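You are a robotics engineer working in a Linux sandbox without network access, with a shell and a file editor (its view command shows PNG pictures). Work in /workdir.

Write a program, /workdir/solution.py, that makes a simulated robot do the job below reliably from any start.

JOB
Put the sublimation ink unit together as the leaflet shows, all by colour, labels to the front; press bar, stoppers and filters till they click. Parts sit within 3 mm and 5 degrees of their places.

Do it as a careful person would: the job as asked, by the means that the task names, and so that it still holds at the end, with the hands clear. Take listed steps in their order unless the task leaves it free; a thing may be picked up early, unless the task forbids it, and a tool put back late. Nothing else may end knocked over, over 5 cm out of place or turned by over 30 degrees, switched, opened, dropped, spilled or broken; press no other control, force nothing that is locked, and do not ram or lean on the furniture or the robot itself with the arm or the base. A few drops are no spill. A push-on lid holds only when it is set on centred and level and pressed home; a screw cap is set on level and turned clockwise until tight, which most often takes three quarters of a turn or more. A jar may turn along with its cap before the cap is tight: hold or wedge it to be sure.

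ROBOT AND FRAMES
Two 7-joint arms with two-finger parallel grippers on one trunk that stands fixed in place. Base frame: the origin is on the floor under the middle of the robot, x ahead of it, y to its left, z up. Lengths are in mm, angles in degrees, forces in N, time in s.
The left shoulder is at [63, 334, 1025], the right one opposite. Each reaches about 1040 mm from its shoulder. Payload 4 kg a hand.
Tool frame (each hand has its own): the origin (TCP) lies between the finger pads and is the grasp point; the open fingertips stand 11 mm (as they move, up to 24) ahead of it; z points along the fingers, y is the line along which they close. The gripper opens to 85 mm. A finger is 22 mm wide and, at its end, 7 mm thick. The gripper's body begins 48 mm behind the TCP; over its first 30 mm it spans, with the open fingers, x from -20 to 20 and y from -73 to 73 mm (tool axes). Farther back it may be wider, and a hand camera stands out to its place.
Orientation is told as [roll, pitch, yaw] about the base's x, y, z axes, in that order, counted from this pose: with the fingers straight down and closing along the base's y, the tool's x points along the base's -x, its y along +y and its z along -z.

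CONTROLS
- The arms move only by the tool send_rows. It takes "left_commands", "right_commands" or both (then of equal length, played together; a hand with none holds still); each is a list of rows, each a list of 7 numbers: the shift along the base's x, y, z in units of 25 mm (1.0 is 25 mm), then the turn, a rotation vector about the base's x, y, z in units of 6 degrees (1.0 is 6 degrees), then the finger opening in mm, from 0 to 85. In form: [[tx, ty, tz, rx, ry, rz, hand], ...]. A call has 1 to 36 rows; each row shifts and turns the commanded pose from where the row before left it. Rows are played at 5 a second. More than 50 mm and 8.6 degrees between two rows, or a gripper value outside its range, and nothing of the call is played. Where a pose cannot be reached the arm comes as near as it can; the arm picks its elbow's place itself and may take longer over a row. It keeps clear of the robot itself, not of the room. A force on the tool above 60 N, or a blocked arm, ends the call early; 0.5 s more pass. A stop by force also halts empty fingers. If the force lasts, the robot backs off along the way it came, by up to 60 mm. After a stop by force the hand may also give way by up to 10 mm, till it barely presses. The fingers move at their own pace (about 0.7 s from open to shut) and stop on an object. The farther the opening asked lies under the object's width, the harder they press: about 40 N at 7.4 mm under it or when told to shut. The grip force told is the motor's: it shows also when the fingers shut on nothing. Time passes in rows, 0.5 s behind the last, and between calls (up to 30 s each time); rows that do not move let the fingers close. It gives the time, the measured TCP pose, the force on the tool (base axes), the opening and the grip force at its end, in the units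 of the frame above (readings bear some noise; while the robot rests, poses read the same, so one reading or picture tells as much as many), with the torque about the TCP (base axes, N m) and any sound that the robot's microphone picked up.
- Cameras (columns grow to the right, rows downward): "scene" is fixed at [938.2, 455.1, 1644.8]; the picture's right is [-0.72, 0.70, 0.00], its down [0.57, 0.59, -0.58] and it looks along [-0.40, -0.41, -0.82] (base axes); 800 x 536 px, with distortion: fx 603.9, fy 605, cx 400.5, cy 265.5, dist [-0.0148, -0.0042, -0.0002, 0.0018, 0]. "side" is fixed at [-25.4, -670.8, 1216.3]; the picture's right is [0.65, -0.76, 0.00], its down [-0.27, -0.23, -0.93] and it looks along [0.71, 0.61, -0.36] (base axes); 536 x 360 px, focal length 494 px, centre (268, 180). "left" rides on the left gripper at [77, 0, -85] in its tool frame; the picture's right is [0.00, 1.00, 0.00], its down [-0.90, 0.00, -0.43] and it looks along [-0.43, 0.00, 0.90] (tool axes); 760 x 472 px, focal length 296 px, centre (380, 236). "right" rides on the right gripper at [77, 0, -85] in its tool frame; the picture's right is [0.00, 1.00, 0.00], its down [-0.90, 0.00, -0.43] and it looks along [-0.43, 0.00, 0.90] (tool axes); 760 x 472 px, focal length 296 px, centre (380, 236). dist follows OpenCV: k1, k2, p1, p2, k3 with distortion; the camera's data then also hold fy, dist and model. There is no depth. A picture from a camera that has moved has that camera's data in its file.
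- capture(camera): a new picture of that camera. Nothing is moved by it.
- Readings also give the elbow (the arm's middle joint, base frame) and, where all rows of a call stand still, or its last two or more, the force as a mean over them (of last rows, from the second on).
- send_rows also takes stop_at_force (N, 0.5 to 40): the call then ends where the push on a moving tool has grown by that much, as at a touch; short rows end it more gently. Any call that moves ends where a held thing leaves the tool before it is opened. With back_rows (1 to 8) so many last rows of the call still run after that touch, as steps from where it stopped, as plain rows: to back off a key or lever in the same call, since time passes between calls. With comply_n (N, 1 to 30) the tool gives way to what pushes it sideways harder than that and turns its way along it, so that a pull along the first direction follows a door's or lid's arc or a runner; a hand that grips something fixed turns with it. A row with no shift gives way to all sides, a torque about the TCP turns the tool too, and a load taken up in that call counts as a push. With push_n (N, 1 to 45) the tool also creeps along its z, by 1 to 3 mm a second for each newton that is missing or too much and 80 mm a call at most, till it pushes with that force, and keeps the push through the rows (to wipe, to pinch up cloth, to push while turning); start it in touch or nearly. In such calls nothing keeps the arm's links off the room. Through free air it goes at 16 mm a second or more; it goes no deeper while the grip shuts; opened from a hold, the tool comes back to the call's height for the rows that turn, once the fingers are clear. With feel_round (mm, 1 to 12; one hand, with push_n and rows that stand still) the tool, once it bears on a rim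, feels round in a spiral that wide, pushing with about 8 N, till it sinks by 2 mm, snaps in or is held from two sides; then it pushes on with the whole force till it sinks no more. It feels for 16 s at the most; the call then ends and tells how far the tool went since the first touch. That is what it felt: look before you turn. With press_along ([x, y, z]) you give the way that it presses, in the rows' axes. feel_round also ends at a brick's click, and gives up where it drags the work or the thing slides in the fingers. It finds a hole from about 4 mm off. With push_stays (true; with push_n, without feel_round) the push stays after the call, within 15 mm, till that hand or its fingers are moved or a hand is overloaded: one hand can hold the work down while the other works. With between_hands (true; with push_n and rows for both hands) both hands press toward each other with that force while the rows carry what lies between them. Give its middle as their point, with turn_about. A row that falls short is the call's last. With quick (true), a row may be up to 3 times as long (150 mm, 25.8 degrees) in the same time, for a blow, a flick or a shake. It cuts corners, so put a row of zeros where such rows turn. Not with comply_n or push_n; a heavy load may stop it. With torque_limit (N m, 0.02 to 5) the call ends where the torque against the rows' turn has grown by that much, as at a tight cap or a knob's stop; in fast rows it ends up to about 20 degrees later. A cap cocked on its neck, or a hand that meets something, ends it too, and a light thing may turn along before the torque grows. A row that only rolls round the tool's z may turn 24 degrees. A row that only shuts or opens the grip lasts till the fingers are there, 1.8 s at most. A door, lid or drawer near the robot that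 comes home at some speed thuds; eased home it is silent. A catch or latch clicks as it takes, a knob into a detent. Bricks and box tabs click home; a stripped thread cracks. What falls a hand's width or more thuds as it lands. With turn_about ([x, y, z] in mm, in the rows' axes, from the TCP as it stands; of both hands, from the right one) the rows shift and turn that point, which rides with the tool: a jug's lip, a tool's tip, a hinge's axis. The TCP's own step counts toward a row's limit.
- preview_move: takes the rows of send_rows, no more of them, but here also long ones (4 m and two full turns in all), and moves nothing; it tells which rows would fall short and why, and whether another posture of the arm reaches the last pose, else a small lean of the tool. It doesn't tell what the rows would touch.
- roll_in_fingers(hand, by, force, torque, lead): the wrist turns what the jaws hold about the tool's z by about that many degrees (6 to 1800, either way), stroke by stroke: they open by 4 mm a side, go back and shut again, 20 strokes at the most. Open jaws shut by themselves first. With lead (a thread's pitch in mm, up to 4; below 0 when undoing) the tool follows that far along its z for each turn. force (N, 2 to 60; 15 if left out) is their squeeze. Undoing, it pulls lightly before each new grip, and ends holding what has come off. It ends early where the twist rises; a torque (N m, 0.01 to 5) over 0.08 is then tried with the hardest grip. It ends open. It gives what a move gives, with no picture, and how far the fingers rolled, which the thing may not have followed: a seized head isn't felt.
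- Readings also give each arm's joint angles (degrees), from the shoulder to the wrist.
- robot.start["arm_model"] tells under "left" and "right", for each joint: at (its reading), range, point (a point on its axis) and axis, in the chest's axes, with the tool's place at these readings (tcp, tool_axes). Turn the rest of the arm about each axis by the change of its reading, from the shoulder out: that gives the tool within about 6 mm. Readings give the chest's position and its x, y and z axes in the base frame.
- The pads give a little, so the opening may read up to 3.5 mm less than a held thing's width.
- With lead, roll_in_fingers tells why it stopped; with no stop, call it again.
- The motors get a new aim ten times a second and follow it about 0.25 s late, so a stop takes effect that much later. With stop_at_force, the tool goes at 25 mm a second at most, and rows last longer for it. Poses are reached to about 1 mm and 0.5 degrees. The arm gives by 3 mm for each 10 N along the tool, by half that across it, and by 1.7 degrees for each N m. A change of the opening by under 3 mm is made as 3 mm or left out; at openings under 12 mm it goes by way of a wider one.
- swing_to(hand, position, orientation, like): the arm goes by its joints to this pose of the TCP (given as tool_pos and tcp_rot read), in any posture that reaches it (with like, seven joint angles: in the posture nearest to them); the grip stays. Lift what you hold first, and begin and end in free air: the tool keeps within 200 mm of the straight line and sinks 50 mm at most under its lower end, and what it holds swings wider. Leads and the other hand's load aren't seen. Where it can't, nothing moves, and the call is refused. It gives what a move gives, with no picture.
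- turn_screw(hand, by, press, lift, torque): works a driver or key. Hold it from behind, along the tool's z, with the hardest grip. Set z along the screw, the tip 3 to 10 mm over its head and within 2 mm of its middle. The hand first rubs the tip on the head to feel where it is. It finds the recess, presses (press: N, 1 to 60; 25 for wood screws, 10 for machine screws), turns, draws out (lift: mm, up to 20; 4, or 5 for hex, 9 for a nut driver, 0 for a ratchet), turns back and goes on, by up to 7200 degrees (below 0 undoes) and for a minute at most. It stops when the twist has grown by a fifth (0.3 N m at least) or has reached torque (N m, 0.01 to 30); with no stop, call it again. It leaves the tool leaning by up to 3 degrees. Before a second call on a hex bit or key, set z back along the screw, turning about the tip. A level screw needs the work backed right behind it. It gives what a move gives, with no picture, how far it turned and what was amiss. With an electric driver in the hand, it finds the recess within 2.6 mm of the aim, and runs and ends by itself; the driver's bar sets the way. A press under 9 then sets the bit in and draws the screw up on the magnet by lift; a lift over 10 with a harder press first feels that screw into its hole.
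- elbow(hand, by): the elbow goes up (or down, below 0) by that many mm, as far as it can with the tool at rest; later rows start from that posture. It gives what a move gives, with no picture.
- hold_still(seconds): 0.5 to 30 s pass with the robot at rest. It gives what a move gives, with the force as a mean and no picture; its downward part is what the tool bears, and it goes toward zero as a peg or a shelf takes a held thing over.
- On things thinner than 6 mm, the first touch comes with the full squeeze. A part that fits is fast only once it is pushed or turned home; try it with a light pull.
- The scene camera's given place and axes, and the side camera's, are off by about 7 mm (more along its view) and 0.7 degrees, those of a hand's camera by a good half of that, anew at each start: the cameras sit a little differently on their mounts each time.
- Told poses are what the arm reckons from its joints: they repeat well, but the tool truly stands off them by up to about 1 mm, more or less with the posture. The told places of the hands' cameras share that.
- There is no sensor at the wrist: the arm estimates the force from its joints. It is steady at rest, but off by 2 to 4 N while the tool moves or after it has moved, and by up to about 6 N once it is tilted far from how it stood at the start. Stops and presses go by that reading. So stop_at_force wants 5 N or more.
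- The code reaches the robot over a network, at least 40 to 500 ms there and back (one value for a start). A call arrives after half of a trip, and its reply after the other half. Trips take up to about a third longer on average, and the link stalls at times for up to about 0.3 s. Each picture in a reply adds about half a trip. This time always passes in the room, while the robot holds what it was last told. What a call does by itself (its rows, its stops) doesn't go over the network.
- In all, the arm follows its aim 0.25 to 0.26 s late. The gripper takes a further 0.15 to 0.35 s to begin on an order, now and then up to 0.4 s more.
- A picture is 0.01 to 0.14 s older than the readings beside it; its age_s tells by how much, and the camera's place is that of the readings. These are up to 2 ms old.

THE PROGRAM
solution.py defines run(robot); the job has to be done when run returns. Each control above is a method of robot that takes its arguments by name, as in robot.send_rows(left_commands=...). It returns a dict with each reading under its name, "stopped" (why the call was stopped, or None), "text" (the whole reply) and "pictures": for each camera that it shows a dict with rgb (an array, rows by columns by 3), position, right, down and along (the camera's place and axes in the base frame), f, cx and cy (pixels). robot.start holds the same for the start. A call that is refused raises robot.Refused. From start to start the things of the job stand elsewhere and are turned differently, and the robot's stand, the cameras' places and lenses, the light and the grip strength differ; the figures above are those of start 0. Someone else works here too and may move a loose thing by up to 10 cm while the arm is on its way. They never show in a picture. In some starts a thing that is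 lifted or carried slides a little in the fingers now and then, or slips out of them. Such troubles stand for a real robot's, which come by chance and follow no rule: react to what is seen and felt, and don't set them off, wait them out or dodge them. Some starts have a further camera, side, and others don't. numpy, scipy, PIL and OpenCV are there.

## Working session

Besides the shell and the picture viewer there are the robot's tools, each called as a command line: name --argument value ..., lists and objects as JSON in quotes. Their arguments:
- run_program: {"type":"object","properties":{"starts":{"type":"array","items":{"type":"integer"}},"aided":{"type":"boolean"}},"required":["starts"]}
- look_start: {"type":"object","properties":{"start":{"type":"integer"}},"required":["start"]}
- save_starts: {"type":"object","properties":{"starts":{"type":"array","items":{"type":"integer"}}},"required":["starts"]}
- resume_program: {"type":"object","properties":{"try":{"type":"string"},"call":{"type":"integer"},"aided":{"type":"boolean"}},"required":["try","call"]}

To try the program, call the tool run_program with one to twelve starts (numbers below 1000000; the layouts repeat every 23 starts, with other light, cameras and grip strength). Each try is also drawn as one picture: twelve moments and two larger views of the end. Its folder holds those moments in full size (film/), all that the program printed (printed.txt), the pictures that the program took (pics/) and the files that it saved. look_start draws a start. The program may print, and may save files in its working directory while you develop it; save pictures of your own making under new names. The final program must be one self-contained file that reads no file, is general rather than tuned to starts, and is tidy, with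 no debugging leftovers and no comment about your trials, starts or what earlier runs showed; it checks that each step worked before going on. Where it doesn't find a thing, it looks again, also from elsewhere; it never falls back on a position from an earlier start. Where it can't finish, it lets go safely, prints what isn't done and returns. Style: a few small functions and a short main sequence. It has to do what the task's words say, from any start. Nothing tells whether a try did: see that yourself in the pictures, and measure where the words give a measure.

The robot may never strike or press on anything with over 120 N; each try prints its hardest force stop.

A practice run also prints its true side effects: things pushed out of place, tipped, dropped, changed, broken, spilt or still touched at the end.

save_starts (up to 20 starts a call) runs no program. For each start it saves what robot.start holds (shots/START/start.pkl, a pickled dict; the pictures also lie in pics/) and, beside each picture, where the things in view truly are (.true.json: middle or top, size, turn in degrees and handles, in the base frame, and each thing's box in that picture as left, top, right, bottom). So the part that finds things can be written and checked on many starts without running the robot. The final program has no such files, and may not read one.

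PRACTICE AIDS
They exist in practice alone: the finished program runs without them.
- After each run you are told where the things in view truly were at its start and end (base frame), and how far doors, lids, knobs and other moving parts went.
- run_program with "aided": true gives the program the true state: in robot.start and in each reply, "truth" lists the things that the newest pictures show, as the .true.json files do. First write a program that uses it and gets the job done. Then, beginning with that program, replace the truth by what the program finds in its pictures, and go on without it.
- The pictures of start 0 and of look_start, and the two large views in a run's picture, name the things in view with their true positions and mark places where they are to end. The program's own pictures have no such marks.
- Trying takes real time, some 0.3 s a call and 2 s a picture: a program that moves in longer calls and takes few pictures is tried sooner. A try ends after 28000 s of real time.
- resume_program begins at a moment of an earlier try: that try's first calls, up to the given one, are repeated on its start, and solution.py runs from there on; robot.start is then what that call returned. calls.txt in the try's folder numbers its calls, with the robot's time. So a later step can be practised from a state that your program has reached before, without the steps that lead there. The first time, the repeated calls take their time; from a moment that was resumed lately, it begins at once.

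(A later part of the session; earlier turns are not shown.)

```bash
cd /workdir && cat src/g_job.py
```

```text
# ---------------------------------------------------------------- looking about

HIGH_EYES = [(x, y, 1190) for x, y in ((540, 300), (720, 300), (720, 100), (540, 100), (540, -280), (720, -280), (720, -80), (540, -80))]
LOW_EYES = [(x, y, 1000) for x, y in ((540, -170), (700, -150), (700, 0), (540, -20), (540, 130), (710, 150), (710, 300), (540, 280))]
SURE = {"holder": .25, "block": .25, "tank": .2, "bar": .25, "stopper": .2, "filter": .2}  # the least rating to believe


def vantage(bench, hand, eye, focus):
    """The tool pose that brings the camera nearest to eye with ease, and its cost."""
    shifts = spots([0, -40, -80], [0, -40, 40, -80, 80], [0, 30, 60, 100, 150])
    poses = np.array([hand.facing(eye + shift, np.clip((eye[0] + shift[0] - focus) / 8, 0, 15)) for shift in shifts])
    costs = awkwardness(bench, hand, poses, hand_balls(85)) * 2 + np.linalg.norm(shifts, axis=1) / 30
    return poses[costs.argmin()], costs.min()


def look_round(bench, eyes, hands, focus=600):
    """Views from these places, all by the one of the hands that suits them best; focus is the x of interest."""
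    hands = [hand for hand in hands if not hand.load] or [hand for hand in bench.hands if not hand.load]
    stops = {hand: [vantage(bench, hand, eye, focus) for eye in eyes] for hand in hands}
    hand = min(hands, key=lambda hand: sum(min(cost, 50) for _, cost in stops[hand]) - hand.outward * (eyes[:, 1].mean() - 40) / 50)
    views = []
    for index, (pose, cost) in enumerate(stops[hand]):
        hand.opening = 40.0 if index % 2 and not hand.mount.any() else 85.0
        if cost < 20:
            with contextlib.suppress(NoWay):
                travel(bench, hand, pose)
                views.append(hand.look())
    return views


def look_at(bench, name, pose):
    """Views of a thing from close by and from different sides."""
    centre = middle(SHAPES[name[0]], pose)
    eyes = [(20, -115, 190), (-100, 0, 190), (20, 115, 190)] if name[0] in PLUGS else [(-45, -55, 260), (25, 0, 260), (-45, 55, 260)]
    return look_round(bench, RANDOM.normal(centre + eyes, [8, 8, 0]), bench.hands, centre[0])


def survey(bench, troubles):
    """Look over the whole table; note where the things that are still loose seem to be."""
    (left, right), jitter = bench.hands, 25 * bool(troubles)
    high = [look_round(bench, RANDOM.normal(eyes, [jitter, jitter, 0]), [hand]) for eyes, hand in ((HIGH_EYES[:4], left), (HIGH_EYES[4:], right))]
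    fresh = not left.mount.any()
    for hand, views in zip(bench.hands, high * fresh):
        views.append(hand.first_view)
        hand.mount[:] = camera_mount(views)
    views = [view for views in high for view in views[:4]]
    loose = [name for name in [HOLDER, BLOCK, BAR, *TANKS, *itertools.product(PLUGS[::-1], COLOURS)]
             if name not in bench.done + [hand.name() for hand in bench.hands]]
    bench.things = {name: pose for name, pose in bench.things.items() if name not in loose[1:]}
    spot(bench, [name for name in loose if name[0] not in PLUGS], views)
    if HOLDER not in bench.things:
        raise Trouble("the holder was not found")
    for own in high * fresh:
        adjust(own, [(SHAPES[name[0]], pose) for name, pose in bench.things.items() if name != BAR])
    bench.chart(views)
    for eyes, hand in ((LOW_EYES[:4], right), (LOW_EYES[4:], left)):
        views += look_round(bench, RANDOM.normal(eyes, [jitter, jitter, 0]), [hand])
    spot(bench, [name for name in loose if name[0] in PLUGS], views)
    bench.chart(views[:8])


def spot(bench, names, views):
    for name in names:
        found = find(name, views, bench.others(name, *bench.done * (name == HOLDER)))
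        bench.leads[name] = [pose for _, pose in found[:4]]
        if found and found[0][0] > SURE[name[0]] * .6:
            bench.place(name, found[0][1])
        report('spot', name, found)  #D


def around(name, pose, reach):
    cell = 1 if name[0] in PLUGS else CELL
    return np.mgrid[-reach:reach:cell, -reach:reach:cell].transpose(1, 2, 0) + pose[:2, 3].round()


def haunts(bench, name):
    """Where to look for a thing, as (pose at the level it would rest on, reach): where it was or seemed
    to be, and for a plug that may have fallen, the tops of the block and the unit."""
    leads = [bench.things[name]] if name in bench.things else []
    leads += [lead for lead in bench.leads.pop(name, []) if all(distance(lead, other) > 60 for other in leads)]
    places = [(frame([*lead[:2, 3], TABLE]), 130 if name[0] in PLUGS else 230) for lead in leads[:3]]
    if name[0] in PLUGS and name in bench.handled:
        places += [(bench.things[base] @ frame(point), reach) for base, point, reach in LEDGES if base in bench.things]
    return places


def inspect(bench, name):
    """Make sure of a thing's pose from close by."""
    for place, reach in haunts(bench, name):
        views, level = look_at(bench, name, place), place[2, 3] - TABLE
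        found = find(name, views, bench.others(name), around(name, place, reach), level) if views else []
        report('inspect', name, found)  #D
        if found and found[0][0] > (.28 if level else SURE[name[0]]):
            bench.place(name, found[0][1])
            return
    raise Trouble(f"the {title(name)} was not found")


def sighting(bench, name, pose, view):
    """The thing's pose as found in one view, or None if it is not about at this pose.
    The holder is found together with the parts that are mounted on it."""
    spin, parts = 0 if name[0] in PLUGS and pose[2, 2] > .9 else 2, bench.done * (name == HOLDER)
    shape = np.vstack([SHAPES[name[0]]] + [SHAPES[part[0]] + [0, *mounting(part)[:3, 3], 0, 0, 0] for part in parts])
    found, score = locate(shape, pose, view, (2, 2, 1.2, 0, 0, spin), bench.others(name, *parts) + bench.loads())
    report('sighting', name, [(score, found)], pose)  #D
    return found if score > (.25 if name == ("stopper", "black") else .35) else None


def confirm(bench, hand, name, view):
    """A thing's pose as this hand sees it; it has to be about where it was. The arm's own error
    shows as a change of height, which counts for this hand only."""
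    pose = sighting(bench, name, bench.things[name], view)
    if pose is None:
        raise Trouble(f"the {title(name)} is not where it was")
    bench.place(name, raised(pose, bench.things[name][2, 3] - pose[2, 3]))
    return pose


def in_place(bench, name, views):
    """Whether one of the views shows the part in its place."""
    seat = bench.seat(name)
    poses = (sighting(bench, name, seat, view) for view in views)
    return any(pose is not None and distance(pose, seat) < 4.5 for pose in poses)


def check_hold(bench, hand, view):
    """Measure how the load sits in the fingers; tells whether it was seen there. A plug is too small to tell its distance."""
    name, hold = hand.load
    sigma = (1.8, 1, .7, .5, 2, .5) if name[0] in PLUGS else (2.5, 1, 2.5, .5, 3, .5)
    pose, score = locate(SHAPES[name[0]], hand.pose @ hold, view, sigma, bench.others(name), hand.pose @ frame(turn=Y * -38))
    report('hold', name, [(score, pose)], hand.pose @ hold)  #D
    seen = score > (.25 if name[0] in PLUGS else .4)
    hand.load = name, inverse(hand.pose) @ pose if seen else hold
    return seen


# ---------------------------------------------------------------- taking and putting

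ENTRY = {"tank": RIM - FLOOR, "bar": 9, "stopper": STEM, "filter": STEM}  # how far each part goes in


def title(name):
    return " ".join(filter(None, name[::-1]))


def take(bench, name, plan):
    hand, spin = plan.hand, inverse(bench.things[name]) @ plan.pick
    hand.opening = float(plan.width + plan.slack)
    travel(bench, hand, raised(plan.pick @ plan.grip, HOVER))
    pick = confirm(bench, hand, name, hand.look()) @ spin
    tool = pick @ plan.grip
    hand.move(raised(tool, 30))
    for _ in range(2):
        if hand.pose[2, 3] > tool[2, 3] + 2.5:
            hand.move(tool, stop_at_force=8)
    if hand.pose[2, 3] > tool[2, 3] + 3.5:
        raise Trouble("the fingers met something")
    hold = inverse(plan.grip)
    hold[[0, 2], 3] = (inverse(hand.pose) @ pick)[[0, 2], 3]
    hand.grip(plan.width - 9)
    if not -3.5 < hand.gap - plan.width < 2:
        raise Trouble("the fingers did not close on it")
    hand.load = name, hold
    bench.handled.append(name)
    hand.move(raised(hand.aim, HOVER))


def line_up(bench, hand, base, target, entry):
    """Bring the load over a target that goes with the thing base, looking at both on the way down.
    Returns the tool pose that sets it there."""
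    within = inverse(bench.things[base]) @ target
    travel(bench, hand, raised(target @ inverse(hand.load[1]), entry + (66 if hand.name() in TANKS else 35)))
    seen = False
    for height in (entry + 8, entry + 3):
        view = hand.look()
        seen |= check_hold(bench, hand, view)
        if not seen:
            raise Trouble("it has shifted in the fingers")
        tool = confirm(bench, hand, base, view) @ within @ inverse(hand.load[1])
        hand.move(raised(tool, height))
    return tool


def sink(hand, tool, slack):
    """Lower the load till it is in; where it may have landed on a rim, feel round for the hole."""
    clicks = hand.clicks
    for _ in range(2):
        if hand.pose[2, 3] > tool[2, 3] + 7:
            hand.move(raised(tool, -1), step=10, stop_at_force=8)
            log('   sunk to %.1f' % (hand.pose[2, 3] - tool[2, 3]), hand.force)  #D
    if hand.pose[2, 3] < tool[2, 3] + slack or hand.clicks > clicks:
        return
    found = hand.play([hand.aim] * 2, push_n=12, feel_round=5, press_along=[0, 0, -1])
    log('   felt to %.1f' % (hand.pose[2, 3] - tool[2, 3]), (hand.pose - tool)[:2, 3], found, hand.reply.get('heard'))  #D
    hand.aim = hand.pose
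    if hand.clicks == clicks and hand.pose[2, 3] > tool[2, 3] + slack + 6 * ("sank" in (found or "")):
        raise Trouble("it did not go in")


def press(hand, force, give):
    """Press straight down, a little harder each time, till it clicks. Gives up at that force, or
    when the tool has sunk by more than give. Returns the greatest force."""
    start, clicks, most = hand.pose, hand.clicks, 0
    for _ in range(20):
        hand.play([raised(hand.aim, -2.5)] * 2)
        most, (*drift, rise) = max(most, hand.force[2]), (hand.pose - start)[:3, 3]
        log('   press z %.1f aim %.1f' % (rise, (hand.aim - start)[2, 3]), hand.force, hand.reply.get('heard'), 'drift %.1f' % np.hypot(*drift))  #D
        if hand.clicks > clicks or most > force or rise < -give:
            break
        if np.hypot(*drift) > 4:
            raise Trouble("it tips over")
    hand.move(hand.pose)
    return most


def let_go(hand, slack):
    hand.move(hand.pose)
    hand.load = None
    hand.grip(max(hand.gap + slack, 13))
    hand.move(raised(hand.aim, HOVER))


def push_home(bench, name):
    """Press on a part from above with the shut fingertips; tells whether it clicked."""
    hand, tool = plan_push(bench, name)
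    hand.opening, clicks = 0.0, hand.clicks
    travel(bench, hand, raised(tool, 30))
    hand.move(raised(tool, -8), step=5, stop_at_force=8)
    log('   push', hand.side, 'tilt %.0f touch %.1f' % (np.degrees(np.arccos(-tool[2, 2])), hand.pose[2, 3] - tool[2, 3]))  #D
    if hand.clicks == clicks and hand.reply["stopped"]:
        press(hand, 45, 6)
    hand.move(raised(hand.aim, 30))
    return hand.clicks > clicks


def put(bench, hand, target):
    """Bring the load to its place and press it home."""
    kind, _ = name = hand.name()
    early = target[2, 3] - bench.seat(name)[2, 3]
    tool = line_up(bench, hand, HOLDER, target, ENTRY[kind] - early)
    clicks = hand.clicks
    sink(hand, tool, 2.3 if kind in PLUGS else 4)
    if kind != "tank" and hand.clicks == clicks:
        if press(hand, 35, 2.5 + np.clip(hand.pose[2, 3] - tool[2, 3], 1, 4)) < 6 and hand.clicks == clicks:
            raise Trouble("it met nothing")
    let_go(hand, 5)
    bench.things[name] = bench.seat(name)
    clicked = kind != "tank" and hand.clicks > clicks
    if not (clicked or in_place(bench, name, [hand.look()]) or in_place(bench, name, look_at(bench, name, bench.seat(name)))):
        raise Trouble("it is not in its place")
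    bench.done.append(name)
    if kind != "tank" and not clicked:
        bench.unclicked.append(name)


def stand_in_block(bench, hand, target):
    name, within = hand.name(), inverse(bench.things[BLOCK]) @ raised(target, -DROP)
    sink(hand, line_up(bench, hand, BLOCK, bench.things[BLOCK] @ within, STEM), DROP + 1)
    let_go(hand, 12)
    bench.things[name] = bench.things[BLOCK] @ within


def set_down(bench, hand, target):
    """Lower the load by feel till it rests on the table, and let go."""
    name, tool = hand.name(), target @ inverse(hand.load[1])
    tool = raised(tool, TABLE - lowest(tool[None], hand.bulk())[0])
    travel(bench, hand, raised(tool, 35))
    hand.move(raised(tool, -6), step=3, stop_at_force=6)
    let_go(hand, 12)
    bench.things[name] = target


def shift(bench, name, troubles, final):
    """One move of a part: to its place, or to a spot on the way there."""
    plan = plan_move(bench, name, troubles, final)
    log(title(name), 'plan', plan.hand.side, 'cost %.1f' % plan.cost, plan.width, plan.slack, 'lean %.0f tilt %.0f>%.0f' % tuple(np.degrees(np.arccos(-(p @ plan.grip)[2, 2])) for p in (np.eye(4), plan.pick, plan.target)), 'final' if plan.final else plan.target[:3, 3], 't %.0f' % max(h.reply['clock'] for h in bench.hands))  #D
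    take(bench, name, plan)
    if plan.final:
        put(bench, plan.hand, plan.target)
    elif name[0] in PLUGS and plan.target[2, 2] > .9:
        stand_in_block(bench, plan.hand, plan.target)
    else:
        set_down(bench, plan.hand, plan.target)


def empty_hands(bench):
    for hand in bench.hands:
        if hand.load:
            set_down(bench, hand, plan_drop(bench, hand))


def back_off(bench, name):
    """Rise out of trouble. What was in hand may now lie under it."""
    for hand in bench.hands:
        if not hand.parked:
            bench.leads.setdefault(name, []).append(hand.pose)
            hand.move(hand.pose)
            if not hand.load:
                hand.grip(hand.gap + 6)
            hand.move(overhead(bench, hand, hand.aim, hand.bulk(), None))


def install(bench, name, final, troubles):
    """Bring a part to its place, or if not final, only to an open spot."""
    if troubles:
        back_off(bench, name)
        if troubles % 2 == 0 or bench.loads():
            survey(bench, troubles)
    empty_hands(bench)
    inspect(bench, name)
    for _ in range(5):
        shift(bench, name, troubles, final)
        if name in bench.done or not final:
            return
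    raise Trouble("it could not be turned the right way")


def make_click(bench, name, troubles):
    if troubles:
        back_off(bench, name)
    if not push_home(bench, name):
        raise Trouble("it did not click")
    bench.unclicked.remove(name)


def persist(step, bench, *arguments, tries=3):
    """Try a step till it goes without trouble; tells whether it did."""
    for troubles in range(tries):
        try:
            step(bench, *arguments, troubles)
            return True
        except (Trouble, bench.hands[0].robot.Refused) as trouble:
            print(f"{title(arguments[0]) if arguments else step.__name__}: {trouble}")
            log('TROUBLE', title(arguments[0]) if arguments else '', trouble)  #D
    return False


def assemble(bench):
    for name in ORDER[5:]:
        if name in bench.things and hemmed_in(bench, name):
            persist(install, bench, name, False)
    for name in ORDER:
        if not persist(install, bench, name, True, tries=8):
            return
        if name in bench.unclicked:
            persist(make_click, bench, name)
    persist(review, bench, tries=2)


def review(bench, troubles):
    """Look the finished unit over; only the parts that are seen in their places count as done."""
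    views = look_at(bench, HOLDER, bench.things[HOLDER])
    bench.done = [name for name in bench.done if in_place(bench, name, views)]


def withdraw(bench, troubles):
    """Set down what is still in hand and move both hands clear."""
    empty_hands(bench)
    for hand in bench.hands:
        park(bench, hand)


def run(robot):
    bench = Bench([Hand(robot, side) for side in ("left", "right")])
    dev_start(bench)  #D
    if persist(survey, bench):
        assemble(bench)
    persist(withdraw, bench)
    missing = [name for name in ORDER if name not in bench.done or name in bench.unclicked]
    print("Not done: " + ", ".join(map(title, missing)) if missing else "The unit is assembled.")
```

```bash
cd /workdir && cat src/f_move.py src/e_hand.py
```

```text
# ---------------------------------------------------------------- getting about

HEADROOM = TABLE + 150  # the height over which hand and load travel


def leeway(bench, hand, track, spheres, name):
    """For each row of joint angles: the gaps to known things, to clutter and to the table."""
    tools, arm = hand.arm(track)
    known, clutter = bench.room(tools, spheres, name)
    other = bench.hands[hand is bench.hands[0]].nook_arm
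    known = np.min([known, bench.from_wall(arm[:5]).min(0) - 55, np.linalg.norm(arm[:, :, None] - other, axis=3).min((0, 2)) - 170], 0)
    return np.c_[known, np.minimum(clutter, bench.from_clutter(arm[:5]).min(0) - 55), lowest(tools, spheres) - TABLE]


def awkwardness(bench, hand, tools, spheres, name=None):
    """The cost of each tool pose by reach and room; infinite where the hand cannot be."""
    joints, cost = hand.postures(tools)
    cost[(lowest(tools, spheres) < TABLE - .7) | (lowest(tools, spheres[spheres[:, 2] < -40]) < TABLE + 5)] = np.inf
    chosen = np.flatnonzero(np.isfinite(cost))
    if len(chosen):
        known, clutter, _ = leeway(bench, hand, joints[chosen], spheres, name).T
        cost[chosen] += np.where(known > -1, 8 / np.maximum(known, .3), np.inf) + np.maximum(15 - clutter, 0) ** 2 / 25
    return cost


def overhead(bench, hand, pose, spheres, name):
    """The pose raised straight up into free air, as far as reach and room allow."""
    need = max(HEADROOM - lowest(pose[None], spheres)[0], 0)
    poses = np.array([raised(pose, rise) for rise in np.arange(0, need + 10, 10)])
    gaps = bench.from_wall(placed(poses, spheres)) - spheres[:, 3]
    fine = np.isfinite(hand.postures(poses)[1]) & (gaps.min(1) >= min(gaps[0].min(), 10))
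    return poses[np.cumprod(fine[1:]).sum()]


def levelled(pose, load):
    """The tool pose turned so that a tank in the hand stands upright."""
    if not load or load[0][0] != "tank":
        return pose
    up = (pose @ load[1])[:3, 2]
    axis = np.cross(up, Z)
    return nudged(pose, turn=axis / (np.linalg.norm(axis) + 1e-9) * np.degrees(np.arccos(np.clip(up[2], -1, 1))))


def route(bench, hand, first, last, spheres, load):
    """Joint angles to swing through from first to last: straight, or else by a detour. None if there is no way."""
    name = load and load[0]
    upright = name in TANKS and (hand.links(np.array([first, last]))[0] @ load[1])[:, 2, 2].min() > .95
    wanted = np.minimum(leeway(bench, hand, np.array([first, last]), spheres, name).min(0) - 3, [20, 20, 110])
    for spread in np.linspace(0, 40, 200):
        corners_ = [first, last]
        if spread:
            via = (first + last) / 2 + spread * RANDOM.normal([0, -.3, 0, 0, 0, 0, 0], [.5, .25, 0, .5, .7, .7, 1])
            tool = levelled(hand.links(via[None])[0][0], load)
            via = hand.postures(tool[None])[0][0] if upright else via
            if hand.strain(via) > 2 or tool[2, 3] > 1400:
                continue
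            corners_.insert(1, via)
        stops = np.vstack([first] + [np.linspace(start, end, int(max(abs(end - start) / ([45] * 6 + [130]))) + 2)[1:]
                                     for start, end in itertools.pairwise(corners_)])
        track = np.vstack([np.linspace(start, end, 9) for start, end in itertools.pairwise(stops)])
        if upright and (hand.links(track)[0] @ load[1])[:, 2, 2].min() < .93:
            continue
        if (leeway(bench, hand, track, spheres, name) >= wanted).all():
            if spread: log('   detour %.0f' % spread)  #D
            return stops[1:]
    return None


def travel(bench, hand, goal):
    """Bring the hand to a pose by way of free air, after the other hand has made room."""
    for other in bench.hands:
        if other is not hand and not other.parked:
            park(bench, other)
    go(bench, hand, goal)


def go(bench, hand, goal):
    spheres, hand.parked = hand.bulk(), False
    hand.move(overhead(bench, hand, hand.aim, spheres, hand.name()))
    over = overhead(bench, hand, goal, spheres, hand.name())
    stops = route(bench, hand, hand.joints, hand.postures(over[None])[0][0], spheres, hand.load)
    if stops is None:
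        raise NoWay("there is no free way")
    for joints in stops:
        hand.swing(joints)
    hand.move(goal)


def park(bench, hand):
    poses = np.array([levelled(nudged(hand.nook, Z * rise, Z * yaw), hand.load) for rise in (0, -50, -100) for yaw in (0, 45, -45, 90, -90, 180)])
    go(bench, hand, poses[(hand.postures(poses)[1] + np.arange(len(poses)) / 5).argmin()])
    hand.parked = True


# ---------------------------------------------------------------- planning a move

SLACKS = {12: 0, 6: 1.5}  # how much wider than a thing the fingers may open to take it, and at what cost
HOVER, DROP = 50, 2.5  # how high the hand waits over a thing, and how far a plug may drop into the block
EASY, REGRIP = 9, 3  # the cost up to which a move is made at once, and that of setting a thing down on the way
Plan = collections.namedtuple("Plan", "cost hand grip width slack pick target final")


def alike(kind, pose):
    """The frames in which a thing of this kind lies just as it does in this one."""
    spins = range(0, 360, 10) if kind in PLUGS else (0, 180) if kind == "bar" else (0,)
    return np.array([pose @ frame(turn=Z * spin) for spin in spins])


def stances(bench, hand, name, poses, ways, slack):
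    """For each grip (rows) and each pose of the thing (columns): the cost of the hand being there."""
    costs = np.full((len(ways), len(poses)), np.inf)
    tools = poses @ np.array([grip for grip, _, _ in ways])[:, None]
    for width in {width for _, width, _ in ways}:
        chosen = (abs(tools[..., 2, 1]) < .2) & (tools[..., 2, 2] < .1) & np.array([[other == width] for _, other, _ in ways])
        costs[chosen] = 0
        for rise in (0, HOVER):
            if chosen.any():
                here = awkwardness(bench, hand, raised(tools[chosen], rise), hand_balls(width + slack), name)
                costs[chosen] = np.maximum(costs[chosen], here)
                chosen &= np.isfinite(costs)
    return costs + 6 * abs(tools[..., 2, 1])


def seats(bench, name):
    """Poses at which to let go of a part in its place, and their costs: a tank may slide down the last bit."""
    if name[0] == "tank":
        return np.array([raised(bench.seat(name), rise) for rise in (0, 6, 12, 18)]), np.array([0, .7, 1.5, 3])
    return alike(name[0], bench.seat(name)), 0


def clearings(bench, name, rest):
    """Poses in which a thing that rests like this can be set down for a while: turned all ways at the most open spots of the table."""
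    poses, centred = [], nudged(rest, [*-middle(SHAPES[name[0]], rest)[:2], 0])
    cells = np.dstack([GRID, np.full(GRID.shape[:2], TABLE)])
    space = np.min([bench.from_things(name), bench.from_clutter(cells), bench.from_wall(cells) - 60, GRID[..., 0] - bench.front], 0)
    merit = np.minimum(space, 130 if name == BAR else 70) - np.linalg.norm(GRID - [580, 130], axis=2) / 12 - np.maximum(GRID[..., 0] - 660, 0)
    for _ in range(3):
        spot = GRID.reshape(-1, 2)[merit.argmax()]
        merit[np.linalg.norm(GRID - spot, axis=2) < 100] -= 100
        poses += [frame([*spot, 0], Z * yaw) @ centred for yaw in range(0, 360, 24)]
    return poses


def stopovers(bench, name):
    """Where a part can wait to be taken another way: on the table, or a plug upright in a free hole of the block."""
    kind, now = name[0], bench.things[name]
    turn, height, _ = RESTS[kind][0]
    poses = [] if kind in PLUGS and now[2, 2] > .9 else clearings(bench, name, frame(Z * (TABLE + height), turn))
    if kind not in PLUGS and now[2, 2] < .9:
        poses += clearings(bench, name, now)
    if kind in PLUGS and BLOCK in bench.things:
        poses += [raised(hole, DROP) for hole in holes(kind, bench.things[BLOCK])
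                  if all(distance(hole, pose) > 15 for pose in bench.things.values())]
    return np.array([alike(kind, pose) for pose in poses])


def options(bench, name, targets, places, final):
    """Plans for the cheapest ways to take a thing and to put it at one of the targets, grip by grip."""
    ways, starts, plans = grips(name[0]), alike(name[0], bench.things[name]), []
    for (hand, costs), (slack, extra) in itertools.product(zip(bench.hands, places), SLACKS.items()):
        for (grip, width, cost), pick, place in zip(ways, stances(bench, hand, name, starts, ways, slack), costs):
            plans += [Plan(cost + extra + pick[i] + place[j], hand, grip, width, slack, starts[i], targets[j], final)
                      for i, j in itertools.product(pick.argsort()[:2], place.argsort()[:2])]
    return [plan for plan in plans if np.isfinite(plan.cost)]


def hemmed_in(bench, name):
    """Whether a plug will be hard to get at once the parts before it are in their places."""
    later, ways = bench.ahead(name), grips(name[0])
    return min(stances(later, hand, name, alike(name[0], later.things[name]), ways, max(SLACKS)).min() for hand in bench.hands) > 6


def plan_move(bench, name, whim, final=True):
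    """The best way to bring a part to its place, or else to a spot from which that is easier."""
    kind, ways, later = name[0], grips(name[0]), bench.ahead(name)
    targets, extra = seats(later, name)
    places = [stances(later, hand, name, targets, ways, 1) + extra for hand in bench.hands]
    plans = options(bench, name, targets, places, True) if final else []
    rests = stopovers(bench, name)
    if min([plan.cost for plan in plans], default=np.inf) > EASY and len(rests):
        stays = np.array([stances(bench, hand, name, np.concatenate(rests), ways, max(SLACKS)) for hand in bench.hands])
        visits = stays.reshape(*stays.shape[:2], *rests.shape[:2]).min(3)
        taking = visits + np.array([cost for _, _, cost in ways])[:, None]
        onward = (taking + np.min(places, 2)[..., None]).min((0, 1))
        onward = np.minimum(onward, (taking + (visits / 2 + onward + REGRIP).min(2)[..., None]).min((0, 1))).clip(0, 40)
        plans += options(bench, name, np.concatenate(rests), stays / 2 + onward.repeat(rests.shape[1]) + REGRIP, False)
    for plan in sorted(plans, key=lambda plan: plan.cost + RANDOM.uniform(0, whim))[:25]:
        load = name, inverse(plan.grip)
        spheres = load_balls(kind, load[1], plan.width)
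        ends = [overhead(bench, plan.hand, raised(end @ plan.grip, HOVER), spheres, name) for end in (plan.pick, plan.target)]
        if route(bench, plan.hand, *plan.hand.postures(np.array(ends))[0], spheres, load) is not None:
            return plan
    raise Trouble("no way to take it to its place was found")


def plan_drop(bench, hand):
    """Where on the table the load can be left as it sits in the hand."""
    name, hold = hand.load
    targets = np.array([pose for rest in clearings(bench, name, bench.things[name]) for pose in alike(name[0], rest)])
    costs = stances(bench, hand, name, raised(targets, 4), [(inverse(hold), round(hand.gap), 0)], 1)[0]
    if not np.isfinite(costs.min()):
        raise Trouble("there is no place to set it down")
    return targets[costs.argmin()]


def plan_push(bench, name):
    """A free hand and its pose for pushing down on a part with the shut fingertips."""
    top, tools = apply(bench.things[name], Z * height_of(SHAPES[name[0]])), []
    leans = np.array(list(itertools.product((0, 12, 24, 36), range(0, 360, 15), (-1, 1))))
    for lean, yaw, side in leans:
        ahead, closing, across = apply(frame(turn=Z * yaw) @ frame(turn=Y * lean), [-Z, Y * side, X])
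        tools.append(pinch(top - across * 8 * bool(lean), ahead, closing, 0))
    tools = np.array(tools)
    costs = np.array([np.maximum(*(awkwardness(bench, hand, raised(tools, rise), hand_balls(0), name) for rise in (-3, 30)))
                      + leans[:, 0] / 8 + abs(hand.postures(tools)[0] - hand.joints).max(1) / 150 for hand in bench.hands])
    which, index = np.unravel_index(costs.argmin(), costs.shape)
    if not np.isfinite(costs.min()):
        raise Trouble("it cannot be pressed")
    return bench.hands[which], tools[index]


# ---------------------------------------------------------------- one arm

FINGERS_DOWN = np.diag([-1., 1, -1])


class Trouble(Exception):
    """A step did not go as planned."""


class NoWay(Trouble):
    """The arm cannot get there."""


def turns(axis, angles):
    return Rotation.from_rotvec(np.outer(angles, axis), degrees=True)


class Hand:
    def __init__(self, robot, side):
        self.robot, self.side, self.outward = robot, side, 1 if side == "left" else -1
        model = robot.start["arm_model"][side]
        self.points = np.array(model["point"]) + robot.start["chest position"]
        self.axes, self.zero, self.limits = (np.array(model[key]) for key in ("axis", "at", "range"))
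        self.read(robot.start)
        self.first, self.aim, self.opening, self.mount = self.pose, self.pose, 85.0, np.zeros(6)
        self.first_view = View(robot.start["pictures"][side], self.pose, self.gap, self.mount)
        self.lens = inverse(self.pose) @ self.first_view.told
        self.load, self.parked, self.clicks = None, False, 0
        tools, (base, shoulder, _, elbow, _, wrist, _) = self.links(np.vstack([np.zeros(7), np.eye(7)]))
        self.upright, self.signs = tools[0], np.sign([turn_between(tools[0], tool).sum() for tool in tools[1:]])
        self.shoulder = np.r_[base[0, :2], shoulder[0, 2]]
        self.upper, self.fore, self.hand = np.diff([shoulder[0, 2], elbow[0, 2], wrist[0, 2], tools[0, 2, 3]])
        self.nook = self.facing([340, 325 * self.outward, 1330])
        self.nook_arm = self.arm(self.postures(self.nook[None])[0])[1][:, 0]

    def links(self, track):
        """For each row of joint angles: the tool's pose and the places of the seven joints."""
        link, places = np.tile(np.eye(4), (len(track), 1, 1)), []
        for point, axis, angles in zip(self.points, self.axes, (track - self.zero).T):
            places.append(link[:, :3, :3] @ point + link[:, :3, 3])
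            link[:, :3, :3] = link[:, :3, :3] @ turns(axis, angles).as_matrix()
            link[:, :3, 3] = places[-1] - link[:, :3, :3] @ point
        return link @ self.first, places

    def arm(self, track):
        """For each row of joint angles: the tool's pose, and points along the arm from the elbow to the tool."""
        tools, places = self.links(track)
        return tools, np.r_[np.linspace(places[3], places[5], 5), np.linspace(places[5], tools[:, :3, 3], 5)[1:]]

    def postures(self, poses):
        """For each tool pose: the joint angles with the elbow up, and a cost that is nil in
        comfortable reach and infinite out of reach."""
        x, y, z = (poses[:, :3, 3] - self.hand * poses[:, :3, 2] - self.shoulder).T
        out = np.hypot(x, y)
        span = np.hypot(out, z)
        bend = np.arccos(np.clip((span ** 2 - self.upper ** 2 - self.fore ** 2) / (2 * self.upper * self.fore), -1, 1))
        lean = np.arctan2(out, z) - np.arctan2(self.fore * np.sin(bend), self.upper + self.fore * np.cos(bend))
        heading, lean, bend = np.degrees([np.arctan2(y, x), lean, bend])
        rest = (turns(Z, heading) * turns(Y, lean + bend)).inv().as_matrix() @ poses[:, :3, :3] @ self.upright[:3, :3].T
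        spin, nod, roll = Rotation.from_matrix(rest).as_euler("ZYZ", degrees=True).T
        flip = 180 * (abs(spin) > 90)
        joints = np.c_[heading, lean, 0 * lean, bend, spin + flip, np.where(flip, -nod, nod), roll + flip]
        joints = (joints * self.signs + 180) % 360 - 180
        return joints, self.strain(joints)

    def strain(self, joints):
        margins = np.minimum(joints - self.limits[:, 0], self.limits[:, 1] - joints) - [5, 3, 5, 14, 5, 4, 5]
        return np.where(margins.min(-1) > 0, (np.maximum(20 - margins, 0) ** 2).sum(-1) / 250, np.inf)

    def read(self, reply):
        self.pose = frame(reply[self.side + "_tool_pos"])
        self.pose[:3, :3] = Rotation.from_euler("xyz", reply[self.side + "_tcp_rot"], degrees=True).as_matrix() @ FINGERS_DOWN
        self.gap, self.joints = reply[self.side + "_finger_gap"], np.array(reply[self.side + "_joint angles"])
        self.force, self.reply = np.array(reply[self.side + "_contact_force"]), reply

    def look(self):
        return dev_look(self)  #D
        return View(self.robot.capture(camera=self.side)["pictures"][self.side], self.pose, self.gap, self.mount)

    def name(self):
        return self.load and self.load[0]

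    def bulk(self):
        """Balls that fill the hand and what it holds."""
        return load_balls(self.load[0][0], self.load[1], round(self.gap)) if self.load else hand_balls(round(self.opening))

    def done(self, reply, aim, feeling=False):
        self.read(reply)
        self.aim = self.pose if reply["stopped"] else aim
        self.clicks += any(sound in (reply.get("heard") or "") for sound in ("snap", "click"))
        state(self)  #D
        if self.load and self.gap < self.opening + 2:
            self.load = None
            raise Trouble("it slipped out of the fingers")
        if reply["stopped"] and not feeling:
            raise Trouble(reply["stopped"])
        return reply["stopped"]

    def play(self, poses, **options):
        """Command these poses, one a row. With options it goes by feel, and tells whether it stopped."""
        rows = [[*(end - start)[:3, 3] / 25, *turn_between(start, end) / 6, self.opening]
                for start, end in itertools.pairwise([self.aim, *poses])]
        reply = self.robot.send_rows(**{self.side + "_commands": np.array(rows).tolist()}, **options)
        return self.done(reply, poses[-1], bool(options))

    def move(self, pose, step=25, **options):
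        shift, turn = (pose - self.aim)[:3, 3], turn_between(self.aim, pose)
        count = int(max(np.linalg.norm(shift) / step, np.linalg.norm(turn) / 7)) + 1
        stopped = self.play([nudged(self.aim, shift * share, turn * share) for share in np.arange(1, count + 1) / count], **options)
        if distance(self.pose, self.aim) > 12:
            raise Trouble("the arm fell short")
        return stopped

    def grip(self, opening):
        self.opening = float(np.clip(opening, 0, 85))
        self.play([self.aim] * 2)

    def swing(self, joints):
        """Go to these joint angles, row by row if the robot refuses to swing there."""
        *track, pose = self.links(np.linspace(self.joints, joints, 7)[1:])[0]
        angles = Rotation.from_matrix(pose[:3, :3] @ FINGERS_DOWN).as_euler("xyz", degrees=True)
        try:
            self.done(self.robot.swing_to(hand=self.side, position=pose[:3, 3].tolist(), orientation=angles.tolist(), like=joints.tolist()), pose)
        except self.robot.Refused as e:
            log('   REFUSED', e, self.joints, joints)  #D
            for stop in (*track, pose):
                self.move(stop)

    def facing(self, eye, tilt=0.0):
        """The tool pose that sets the camera at eye, looking down, tilted by that much toward the robot."""
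        camera = frame(eye, Y * tilt)
        camera[:3, :3] = camera[:3, :3] @ np.c_[-Y, -X, -Z]
        return camera @ inverse(self.lens)
```

```bash
cd /workdir && cat src/a_geom.py src/d_bench.py src/d_grip.py
```

```text
"""Assemble the sublimation ink unit: tanks, retaining bar, fill stoppers, air filters.

Poses are 4 x 4 matrices (mm). Every thing is a set of boxes and upright cylinders in its own
frame; these shapes serve to find it, to measure its pose and to keep the hands clear of it.
"""
import collections
import contextlib
import copy
import functools
import itertools
import warnings

import cv2
import numpy as np
from scipy import ndimage
from scipy.spatial.transform import Rotation

warnings.filterwarnings("ignore", "Gimbal lock")
X, Y, Z = np.eye(3)
RANDOM = np.random.default_rng(0)


# ---------------------------------------------------------------- poses

def frame(point=(0, 0, 0), turn=(0, 0, 0)):
    """Pose from a point and a rotation vector in degrees."""
    pose = np.eye(4)
    pose[:3, :3] = cv2.Rodrigues(np.radians(np.asarray(turn, float)))[0]
    pose[:3, 3] = point
    return pose


def inverse(pose):
    return np.linalg.inv(pose)


def apply(pose, points):
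    return np.asarray(points) @ pose[:3, :3].T + pose[:3, 3]


def placed(poses, points):
    """The points (first three columns) at each of the poses."""
    return (poses[:, :3, :3] @ points[:, :3].T + poses[:, :3, 3:]).transpose(0, 2, 1)


def nudged(pose, shift=(0, 0, 0), turn=(0, 0, 0)):
    """The pose shifted, and turned about its own origin, along the outer axes."""
    result = frame(turn=turn) @ pose
    result[:3, 3] = pose[:3, 3] + shift
    return result


def raised(poses, height):
    return frame(Z * height) @ poses


def turn_between(start, end):
    return Rotation.from_matrix(end[:3, :3] @ start[:3, :3].T).as_rotvec(degrees=True)


def distance(one, other):
    return np.linalg.norm(one[:3, 3] - other[:3, 3])


# ---------------------------------------------------------------- shapes

def box(x0, x1, y0, y1, z0, z1):
    low, high = np.array([x0, y0, z0]), np.array([x1, y1, z1])
    return [0, *(low + high) / 2, *abs(high - low) / 2]


def rod(diameter, z0, z1, x=0, y=0):
    return [1, x, y, (z0 + z1) / 2, diameter / 2, diameter / 2, (z1 - z0) / 2]


TABLE = 760
COLOURS = ("cyan", "magenta", "yellow", "black")
POCKET_X = dict(zip(COLOURS, (-63, -21, 21, 63)))
BORE_Y = {"stopper": -21, "filter": 21}
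FLOOR, RIM, TANK_TOP, PORT_TOP, PORT_Y, POST_X, POST_TOP, STEM = 7, 39, 80, 88, 16, 93, 87, 7

SHAPES = {name: np.array(parts, float) for name, parts in {
    "holder": [box(-85, 85, y * 25.7, y * 29.8, 4, RIM) for y in (-1, 1)]
    + [box(x - 3.3, x + 3.3, -25.7, 25.7, 4, RIM) for x in (-42, 0, 42)]
    + [box(x * 80.7, x * 85, -25.7, 25.7, 4, RIM) for x in (-1, 1)]
    + [rod(10, 4, POST_TOP, x) for x in (-POST_X, POST_X)]
    + [rod(5, POST_TOP, 96, x) for x in (-POST_X, POST_X)]
    + [box(-102.5, 167, -36.5, 36.5, 0, 4), box(107.5, 160, -26, 19.5, 4, 40.5)],
    "tank": [box(-16.8, 16.8, -24.8, 24.8, 0, 55.5), box(-17, 17, -25, 25, 55.5, TANK_TOP),
             rod(13, TANK_TOP, PORT_TOP, 0, -PORT_Y), rod(11, TANK_TOP, PORT_TOP, 0, PORT_Y),
             rod(8, PORT_TOP + .15, PORT_TOP + .2, 0, -PORT_Y), rod(5.2, PORT_TOP + .15, PORT_TOP + .2, 0, PORT_Y)],
    "bar": [box(-87, 87, -4.5, 4.5, 0, 8), box(-11, 11, -3, 3, 8, 38)]
    + [rod(15.3, 0, 8, x) for x in (-POST_X, POST_X)] + [rod(6.2, 8.15, 8.2, x) for x in (-POST_X, POST_X)],
    "stopper": [rod(7.6, .5, STEM), rod(14, STEM, 19.8)],
    "filter": [rod(5, .3, STEM), rod(10.2, STEM, 12), rod(17, 12, 21), rod(13, 21, 23.5), rod(5.2, 23.5, 30)],
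    "block": [box(-80, 80, -36, 36, 0, 12)]
    + [rod(bore, 12.15, 12.2, x, y) for x in POCKET_X.values() for y, bore in zip(BORE_Y.values(), (8.4, 5.8))],
}.items()}
TUBES = np.array([box(-68, 156, 29, 36, 0, 22), box(111, 156, 10, 35.5, 0, 54)])
FITTINGS = np.array([box(58, 102, -24, 24, -118, -76), box(30, 85, -20, 20, -145, -115),
                     box(35, 78, -46, 46, -186, -150), box(-54, -26, -22, 22, -134, -86)])
PLUGS = ("stopper", "filter")
HOLDER, BLOCK, BAR = ("holder", None), ("block", None), ("bar", None)
LEDGES = [(BLOCK, (0, 0, 12), 90), (HOLDER, (134, -3, 40.5), 40), (HOLDER, (0, 0, FLOOR + TANK_TOP), 100)]  # with their reach
TANKS = [("tank", colour) for colour in COLOURS]
ORDER = [*TANKS, BAR, *itertools.product(PLUGS, ("magenta", "yellow", "cyan", "black"))]

# Faces to pinch: closing axis, width, from and to what height the face runs, and trial places for
# the pad (height of its lowest corner, how far its leading corner passes the thing's axis).
GRIP_FACES = {
    "tank": [(Y, 50, 40, 80, (54, 64), (11,)), (X, 34, 40, 80, (54, 64), (0, 11))],
    "bar": [(X, 22, 9, 38, (11, 19), (3.5, 7, 11)), (Y, 6, 9, 38, (11, 19), (11,))],
    "stopper": [(X, 14, STEM, 20, (0, 4, 6, 9, 12.5), (4.2, 5.8, 9, 13, 17))],
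    "filter": [(X, 17, 12, 21, (2, 6, 9.5, 12.5), (5.4, 7.2, 11, 15, 19))],
}


def mounting(name):
    """A part's place in the holder's frame."""
    kind, colour = name
    if kind in PLUGS:
        return frame([POCKET_X[colour], PORT_Y if kind == "filter" else -PORT_Y, FLOOR + PORT_TOP - STEM])
    return frame(Z * POST_TOP if name == BAR else [POCKET_X[colour], 0, FLOOR])


def height_of(shape):
    return (shape[:, 3] + shape[:, 6]).max()


def middle(shape, pose):
    return apply(pose, Z * height_of(shape) / 2)


def fingertip(gap):
    """How far the fingertips stand ahead of the TCP at this opening."""
    return np.sqrt(57.5 ** 2 - (gap / 2 - 5.6) ** 2) - 33


def gripper(gap):
    """Fingers, linkage, body, camera and wrist in the tool frame."""
    tip, half = fingertip(gap), gap / 2
    parts = [box(-20, 20, -30, 30, -78, -48), rod(80, -150, -78), rod(88, -350, -142)]
    for side in (-1, 1):
        parts += [box(-11, 11, side * half, side * (half + 7), tip - 37.5, tip),
                  box(-8, 8, side * (half + 7), side * (half + 13), tip - 40, tip - 7)]
        for share in np.linspace(0, 1, 5):
            y, z = (half + 7.5) * (1 - share) + 13 * share, (tip - 44) * (1 - share) - 77 * share
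            parts.append(box(-19.5, 19.5, side * (y - 6.5), side * (y + 6.5), z - 6, z + 6))
            y, z = (half + 25) * (1 - share) + (50 + gap / 7) * share, (tip - 50) * (1 - share) - (62 + gap / 4) * share
            parts.append(box(-14, 14, side * (y - 14), side * (y + 7), z - 7, z + 7))
    return np.array(parts, float)


def outside(shape, points):
    """Distance of each point (rows) from each solid (columns); below zero inside."""
    x, y, z = abs(points.T[:, :, None] - shape.T[1:4, None])
    round_ = shape[:, 0] == 1
    x[:, round_], y[:, round_] = np.hypot(x[:, round_], y[:, round_]), -1e3
    excess = np.array([x, y, z]) - shape.T[4:, None]
    return np.sqrt((np.maximum(excess, 0) ** 2).sum(0)) + np.minimum(excess.max(0), 0)


def hidden(shape, points, eye, grow=0.0):
    """Which points the shape hides from the eye."""
    start, ray = (eye - shape[:, 1:4])[None], (points - eye)[:, None] + 1e-9
    half = np.maximum(shape[:, 4:] + grow, 1e-6)
    near, far = (-half * np.sign(ray) - start) / ray, (half * np.sign(ray) - start) / ray
    a, b = (ray[..., :2] ** 2).sum(2), (ray[..., :2] * start[..., :2]).sum(2)
    root = b * b - a * ((start[..., :2] ** 2).sum(2) - half[:, 0] ** 2)
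    round_, width = shape[:, 0] == 1, np.sqrt(np.maximum(root, 0))
    near, far = near.max(2), far.min(2)
    near = np.where(round_, np.maximum(near, (-b - width) / a), near)
    far = np.where(round_, np.minimum(far, (-b + width) / a), far)
    return ((near < far) & (near < 1) & (far > 0)).any(1)


def outline(shape, eye, step):
    """Points on the edges and contours that the eye sees, with their directions."""
    points, tangents, owners = [], [], []
    for index, (round_, *rest) in enumerate(shape):
        centre, half, lines = np.array(rest[:3]), np.array(rest[3:]), []
        if round_:
            angles = np.linspace(0, 2 * np.pi, max(12, int(7 * half[0] / step)), endpoint=False)
            ring = np.c_[np.cos(angles), np.sin(angles), 0 * angles]
            for end in ((-1, 1) if half[2] > .1 else (1,)):
                points.append(centre + ring * half[0] + Z * end * half[2])
                tangents.append(np.cross(Z, ring))
            away = eye - centre
            spread = np.arccos(min(1, half[0] / max(np.hypot(*away[:2]), 1e-6)))
            for angle in np.arctan2(away[1], away[0]) + np.array([-spread, spread]):
                lines.append((half[0] * np.array([np.cos(angle), np.sin(angle), 0]), 2))
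        else:
            for axis, one, other in itertools.product(range(3), (-1, 1), (-1, 1)):
                lines.append((np.roll([0, one, other], axis) * half, axis))
        for offset, axis in lines:
            count = int(2 * half[axis] / step)
            along = np.tile(np.eye(3)[axis], (count, 1))
            points.append(centre + offset + along * (np.arange(count)[:, None] - (count - 1) / 2) * step)
            tangents.append(along)
        owners += [index] * (sum(map(len, points)) - len(owners))
    points, tangents = np.vstack(points), np.vstack(tangents)
    gaps = outside(shape, points)
    gaps[np.arange(len(points)), owners] = 1
    keep = (gaps.min(1) > .1) & ~hidden(shape, points, eye, -.05)
    return points[keep], tangents[keep]


# ---------------------------------------------------------------- what stands on the table

LOW, TALL, WIDE = 60, 275, 144  # heights allowed for unknown things, and the width from which one counts as tall


class Bench:
    def __init__(self, hands):
        self.hands, self.things, self.leads = hands, {}, {}
        self.handled, self.done, self.unclicked = [], [], []
        self.wall, self.front, self.clutter = 480, 450, []

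    def solids(self, *without):
        tubes = [(TUBES, self.things[HOLDER])] if HOLDER in self.things and HOLDER not in without else []
        return [(SHAPES[name[0]], pose) for name, pose in self.things.items() if name not in without] + tubes

    def others(self, *names):
        """What else stands on the table."""
        return self.solids(*names, *[hand.name() for hand in self.hands])

    def loads(self):
        return [(SHAPES[hand.name()[0]], hand.pose @ hand.load[1]) for hand in self.hands if hand.load]

    def place(self, name, pose):
        """Note where a thing is; parts that are mounted go along with the holder."""
        if name == HOLDER:
            for part in self.done:
                self.things[part] = pose @ inverse(self.things[HOLDER]) @ self.things[part]
        self.things[name] = pose

    def seat(self, name):
        """Where a part belongs."""
        return self.things[HOLDER] @ mounting(name)

    def ahead(self, name):
        """The bench as it will be when this part's turn has come."""
        later = copy.copy(self)
        later.things = dict(self.things)
        for part in ORDER[:ORDER.index(name)]:
            if part not in self.done:
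                later.things[part] = later.seat(part)
        return later

    def from_things(self, *without):
        """For each cell of the grid, its distance from the known things."""
        free = np.ones(GRID.shape[:2], np.uint8)
        for shape, pose in self.solids(*without):
            cells = (apply(pose, corners(shape).reshape(-1, 3))[:, :2] - GRID[0, 0]) / CELL
            cv2.fillConvexPoly(free, cv2.convexHull(cells[:, ::-1].astype(np.int32)), 0)
        return ndimage.distance_transform_edt(free) * CELL

    def chart(self, views):
        """Find the ends of the dark table top, and whatever else covers it in all views."""
        masks, xs, ys = [unhidden(view, []) for view in views], GRID[:, 0, 0], GRID[0, :, 1]
        edges = ndimage.uniform_filter(agreed(views, masks, GRID, TABLE).real, 3)
        self.wall = ys[(edges[xs > 560].mean(0) * (ys > 200)).argmax()]
        self.front = xs[(edges[:, ys < self.wall].mean(1) * (xs > 420)).argmin()]
        brights = [cv2.morphologyEx(view.smooth.max(2), cv2.MORPH_CLOSE, np.ones((13, 13))) for view in views]
        darkest = np.min([np.where(view.flattened(mask, GRID, TABLE) > 0, view.flattened(bright, GRID, TABLE), 255)
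                          for view, mask, bright in zip(views, masks, brights)], 0)
        top = (GRID[..., 0] > self.front + 8) & (GRID[..., 1] < self.wall - 8)
        covered = top & (darkest > 1.5 * np.median(darkest[top]) + 12) & (self.from_things() > 20)
        depth = ndimage.distance_transform_edt(ndimage.binary_fill_holes(covered)) * CELL
        self.clutter = []
        for height, half in ((LOW, 14), (TALL, WIDE / 2)):
            if depth.max() > half:
                region = (ndimage.distance_transform_edt(depth <= half) * CELL < half * 1.5) & (depth > 0)
                spread = ndimage.distance_transform_edt(~region) - ndimage.distance_transform_edt(region)
                self.clutter.append((TABLE + height, spread * CELL))

    def from_clutter(self, points):
        cells = np.clip(np.round((points[..., :2] - GRID[0, 0]) / CELL).astype(int), 0, np.array(GRID.shape[:2]) - 1)
        gaps = np.full(points.shape[:-1], 99.)
        for top, spread in self.clutter:
            gaps = np.minimum(gaps, np.maximum(spread[cells[..., 0], cells[..., 1]], points[..., 2] - top))
        return gaps

    def from_wall(self, points):
        """The table's left end is taken for a wall, with a window sill that juts out of it."""
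        inward = self.wall - points[..., 1]
        sill = np.hypot(np.maximum(inward - 58, 0), np.maximum(abs(points[..., 2] - 995) - 30, 0))
        return np.minimum(inward, sill)

    def room(self, tools, spheres, name=None):
        """For each tool pose, how far the balls stay from the wall and the known things but the
        named one, and how far from the clutter."""
        centres = placed(tools, spheres)
        wall, clutter = ((gaps(centres) - spheres[:, 3]).min(1) for gaps in (self.from_wall, self.from_clutter))
        return np.minimum(clearance(tools, spheres, self.solids(name)), wall), clutter


# ---------------------------------------------------------------- clearance and grips

def balls(shape):
    """Balls (x, y, z, radius) that fill a shape, with the corners of its slabs as points."""
    found = []
    for round_, *rest in shape:
        centre, half = np.array(rest[:3]), np.array(rest[3:])
        radius = max(half.min(), 2)
        spans = np.maximum(half - radius, 0) * ([0, 0, 1] if round_ else 1)
        lines = [np.linspace(-span, span, int(span / radius * 1.3 + .6) + 1) * (span > radius / 3.25) for span in spans]
        found += [[*centre + offset, half[0] if round_ and half[0] < 10 else radius] for offset in itertools.product(*lines)]
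        if not round_ and half.max() > 15 and half[0] != 19.5:
            found += [[*centre + half * signs, 0] for signs in itertools.product((-1, 1), repeat=3)]
    return np.array(found)


@functools.cache
def hand_balls(opening):
    return balls(np.vstack([gripper(opening), FITTINGS]))


def load_balls(kind, hold, width):
    """Balls that fill the hand and what it holds."""
    spheres = balls(SHAPES[kind])
    return np.vstack([hand_balls(width), np.c_[apply(hold, spheres[:, :3]), spheres[:, 3]]])


def clearance(poses, spheres, obstacles, most=20.0):
    """For each pose, how far the balls stay from the obstacles, a list of (shape, pose)."""
    centres, radii = placed(poses, spheres).reshape(-1, 3), np.tile(spheres[:, 3], len(poses))
    bottoms, gaps = centres[:, 2] - radii, np.full(len(poses), most)
    for shape, pose in obstacles:
        points = apply(pose, corners(shape).reshape(-1, 3))
        near = np.flatnonzero(bottoms < points[:, 2].max() + most)
        for axis, low, high in zip((0, 1), points.min(0), points.max(0)):
            near = near[abs(centres[near, axis] - (low + high) / 2) - radii[near] < (high - low) / 2 + most]
        near = near[gaps[near // len(spheres)] > -5]
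        for part in np.array_split(near, len(near) // 20000 + 1):
            np.minimum.at(gaps, part // len(spheres), outside(shape, apply(inverse(pose), centres[part])).min(1) - radii[part])
    return gaps


def lowest(poses, spheres):
    return (poses[:, 2, :3] @ spheres[:, :3].T + poses[:, 2, 3:] - spheres[:, 3]).min(1)


def pinch(tip, ahead, closing, width):
    """Tool pose with the fingertips at tip, pointing ahead and closing along that axis."""
    tool = np.eye(4)
    tool[:3] = np.c_[np.cross(closing, ahead), closing, ahead, tip - ahead * fingertip(width)]
    return tool


@functools.cache
def grips(kind):
    """Ways to hold a thing, as (tool pose in its frame, its width there, cost)."""
    found = []
    for (closing, width, low, high, bottoms, depths), lean, way in itertools.product(
            GRIP_FACES[kind], (0, 20, 27, 35, 50, 65, 80, 90, 100, 115, 135), (1,) if kind in PLUGS else (1, -1)):
        across = np.cross(closing, Z) * way
        sine, cosine = np.sin(np.radians(lean)), np.cos(np.radians(lean))
        for bottom, depth in itertools.product(bottoms, depths):
            tip, ahead = Z * (bottom + 11 * sine) + across * (depth - 11 * abs(cosine)), across * sine - Z * cosine
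            tool = pinch(tip, ahead, closing, width)
            axis = apply(inverse(tool), np.outer(np.arange(low + .25, high, .5), Z))
            held = np.clip(np.minimum(11 - abs(axis[:, 0]), fingertip(width) - axis[:, 2]) / 3, 0, 1).sum() / 2
            lying = kind in PLUGS and depth < width / 2 and lean > 20
            free = clearance(tool[None], hand_balls(width + 1), [(SHAPES[kind], frame())])[0] > 0
            if held > 3.5 and free and (lean or way > 0) and (bottom > 8 or lying and lean < 90):
                cost = 12 / min(held, 18) + (lean / 45) ** 2 * (kind == "tank") + (lying and depth < width / 3)
                found.append((tip, ahead, closing, width, cost))
    if kind in PLUGS:  # by its two ends, where a lying plug cannot be had by its sides
        length, radius = round(SHAPES[kind][-1, [3, 6]].sum()), GRIP_FACES[kind][0][1] / 2
        found += [([radius * depth, aside, length / 2], X, Z, length, 5) for depth, aside in ((.75, 0), (.5, -6.5), (.5, 6.5))]
    return [(pinch(tip, ahead, closing * side, width), width, cost) for tip, ahead, closing, width, cost in found for side in (-1, 1)]
```

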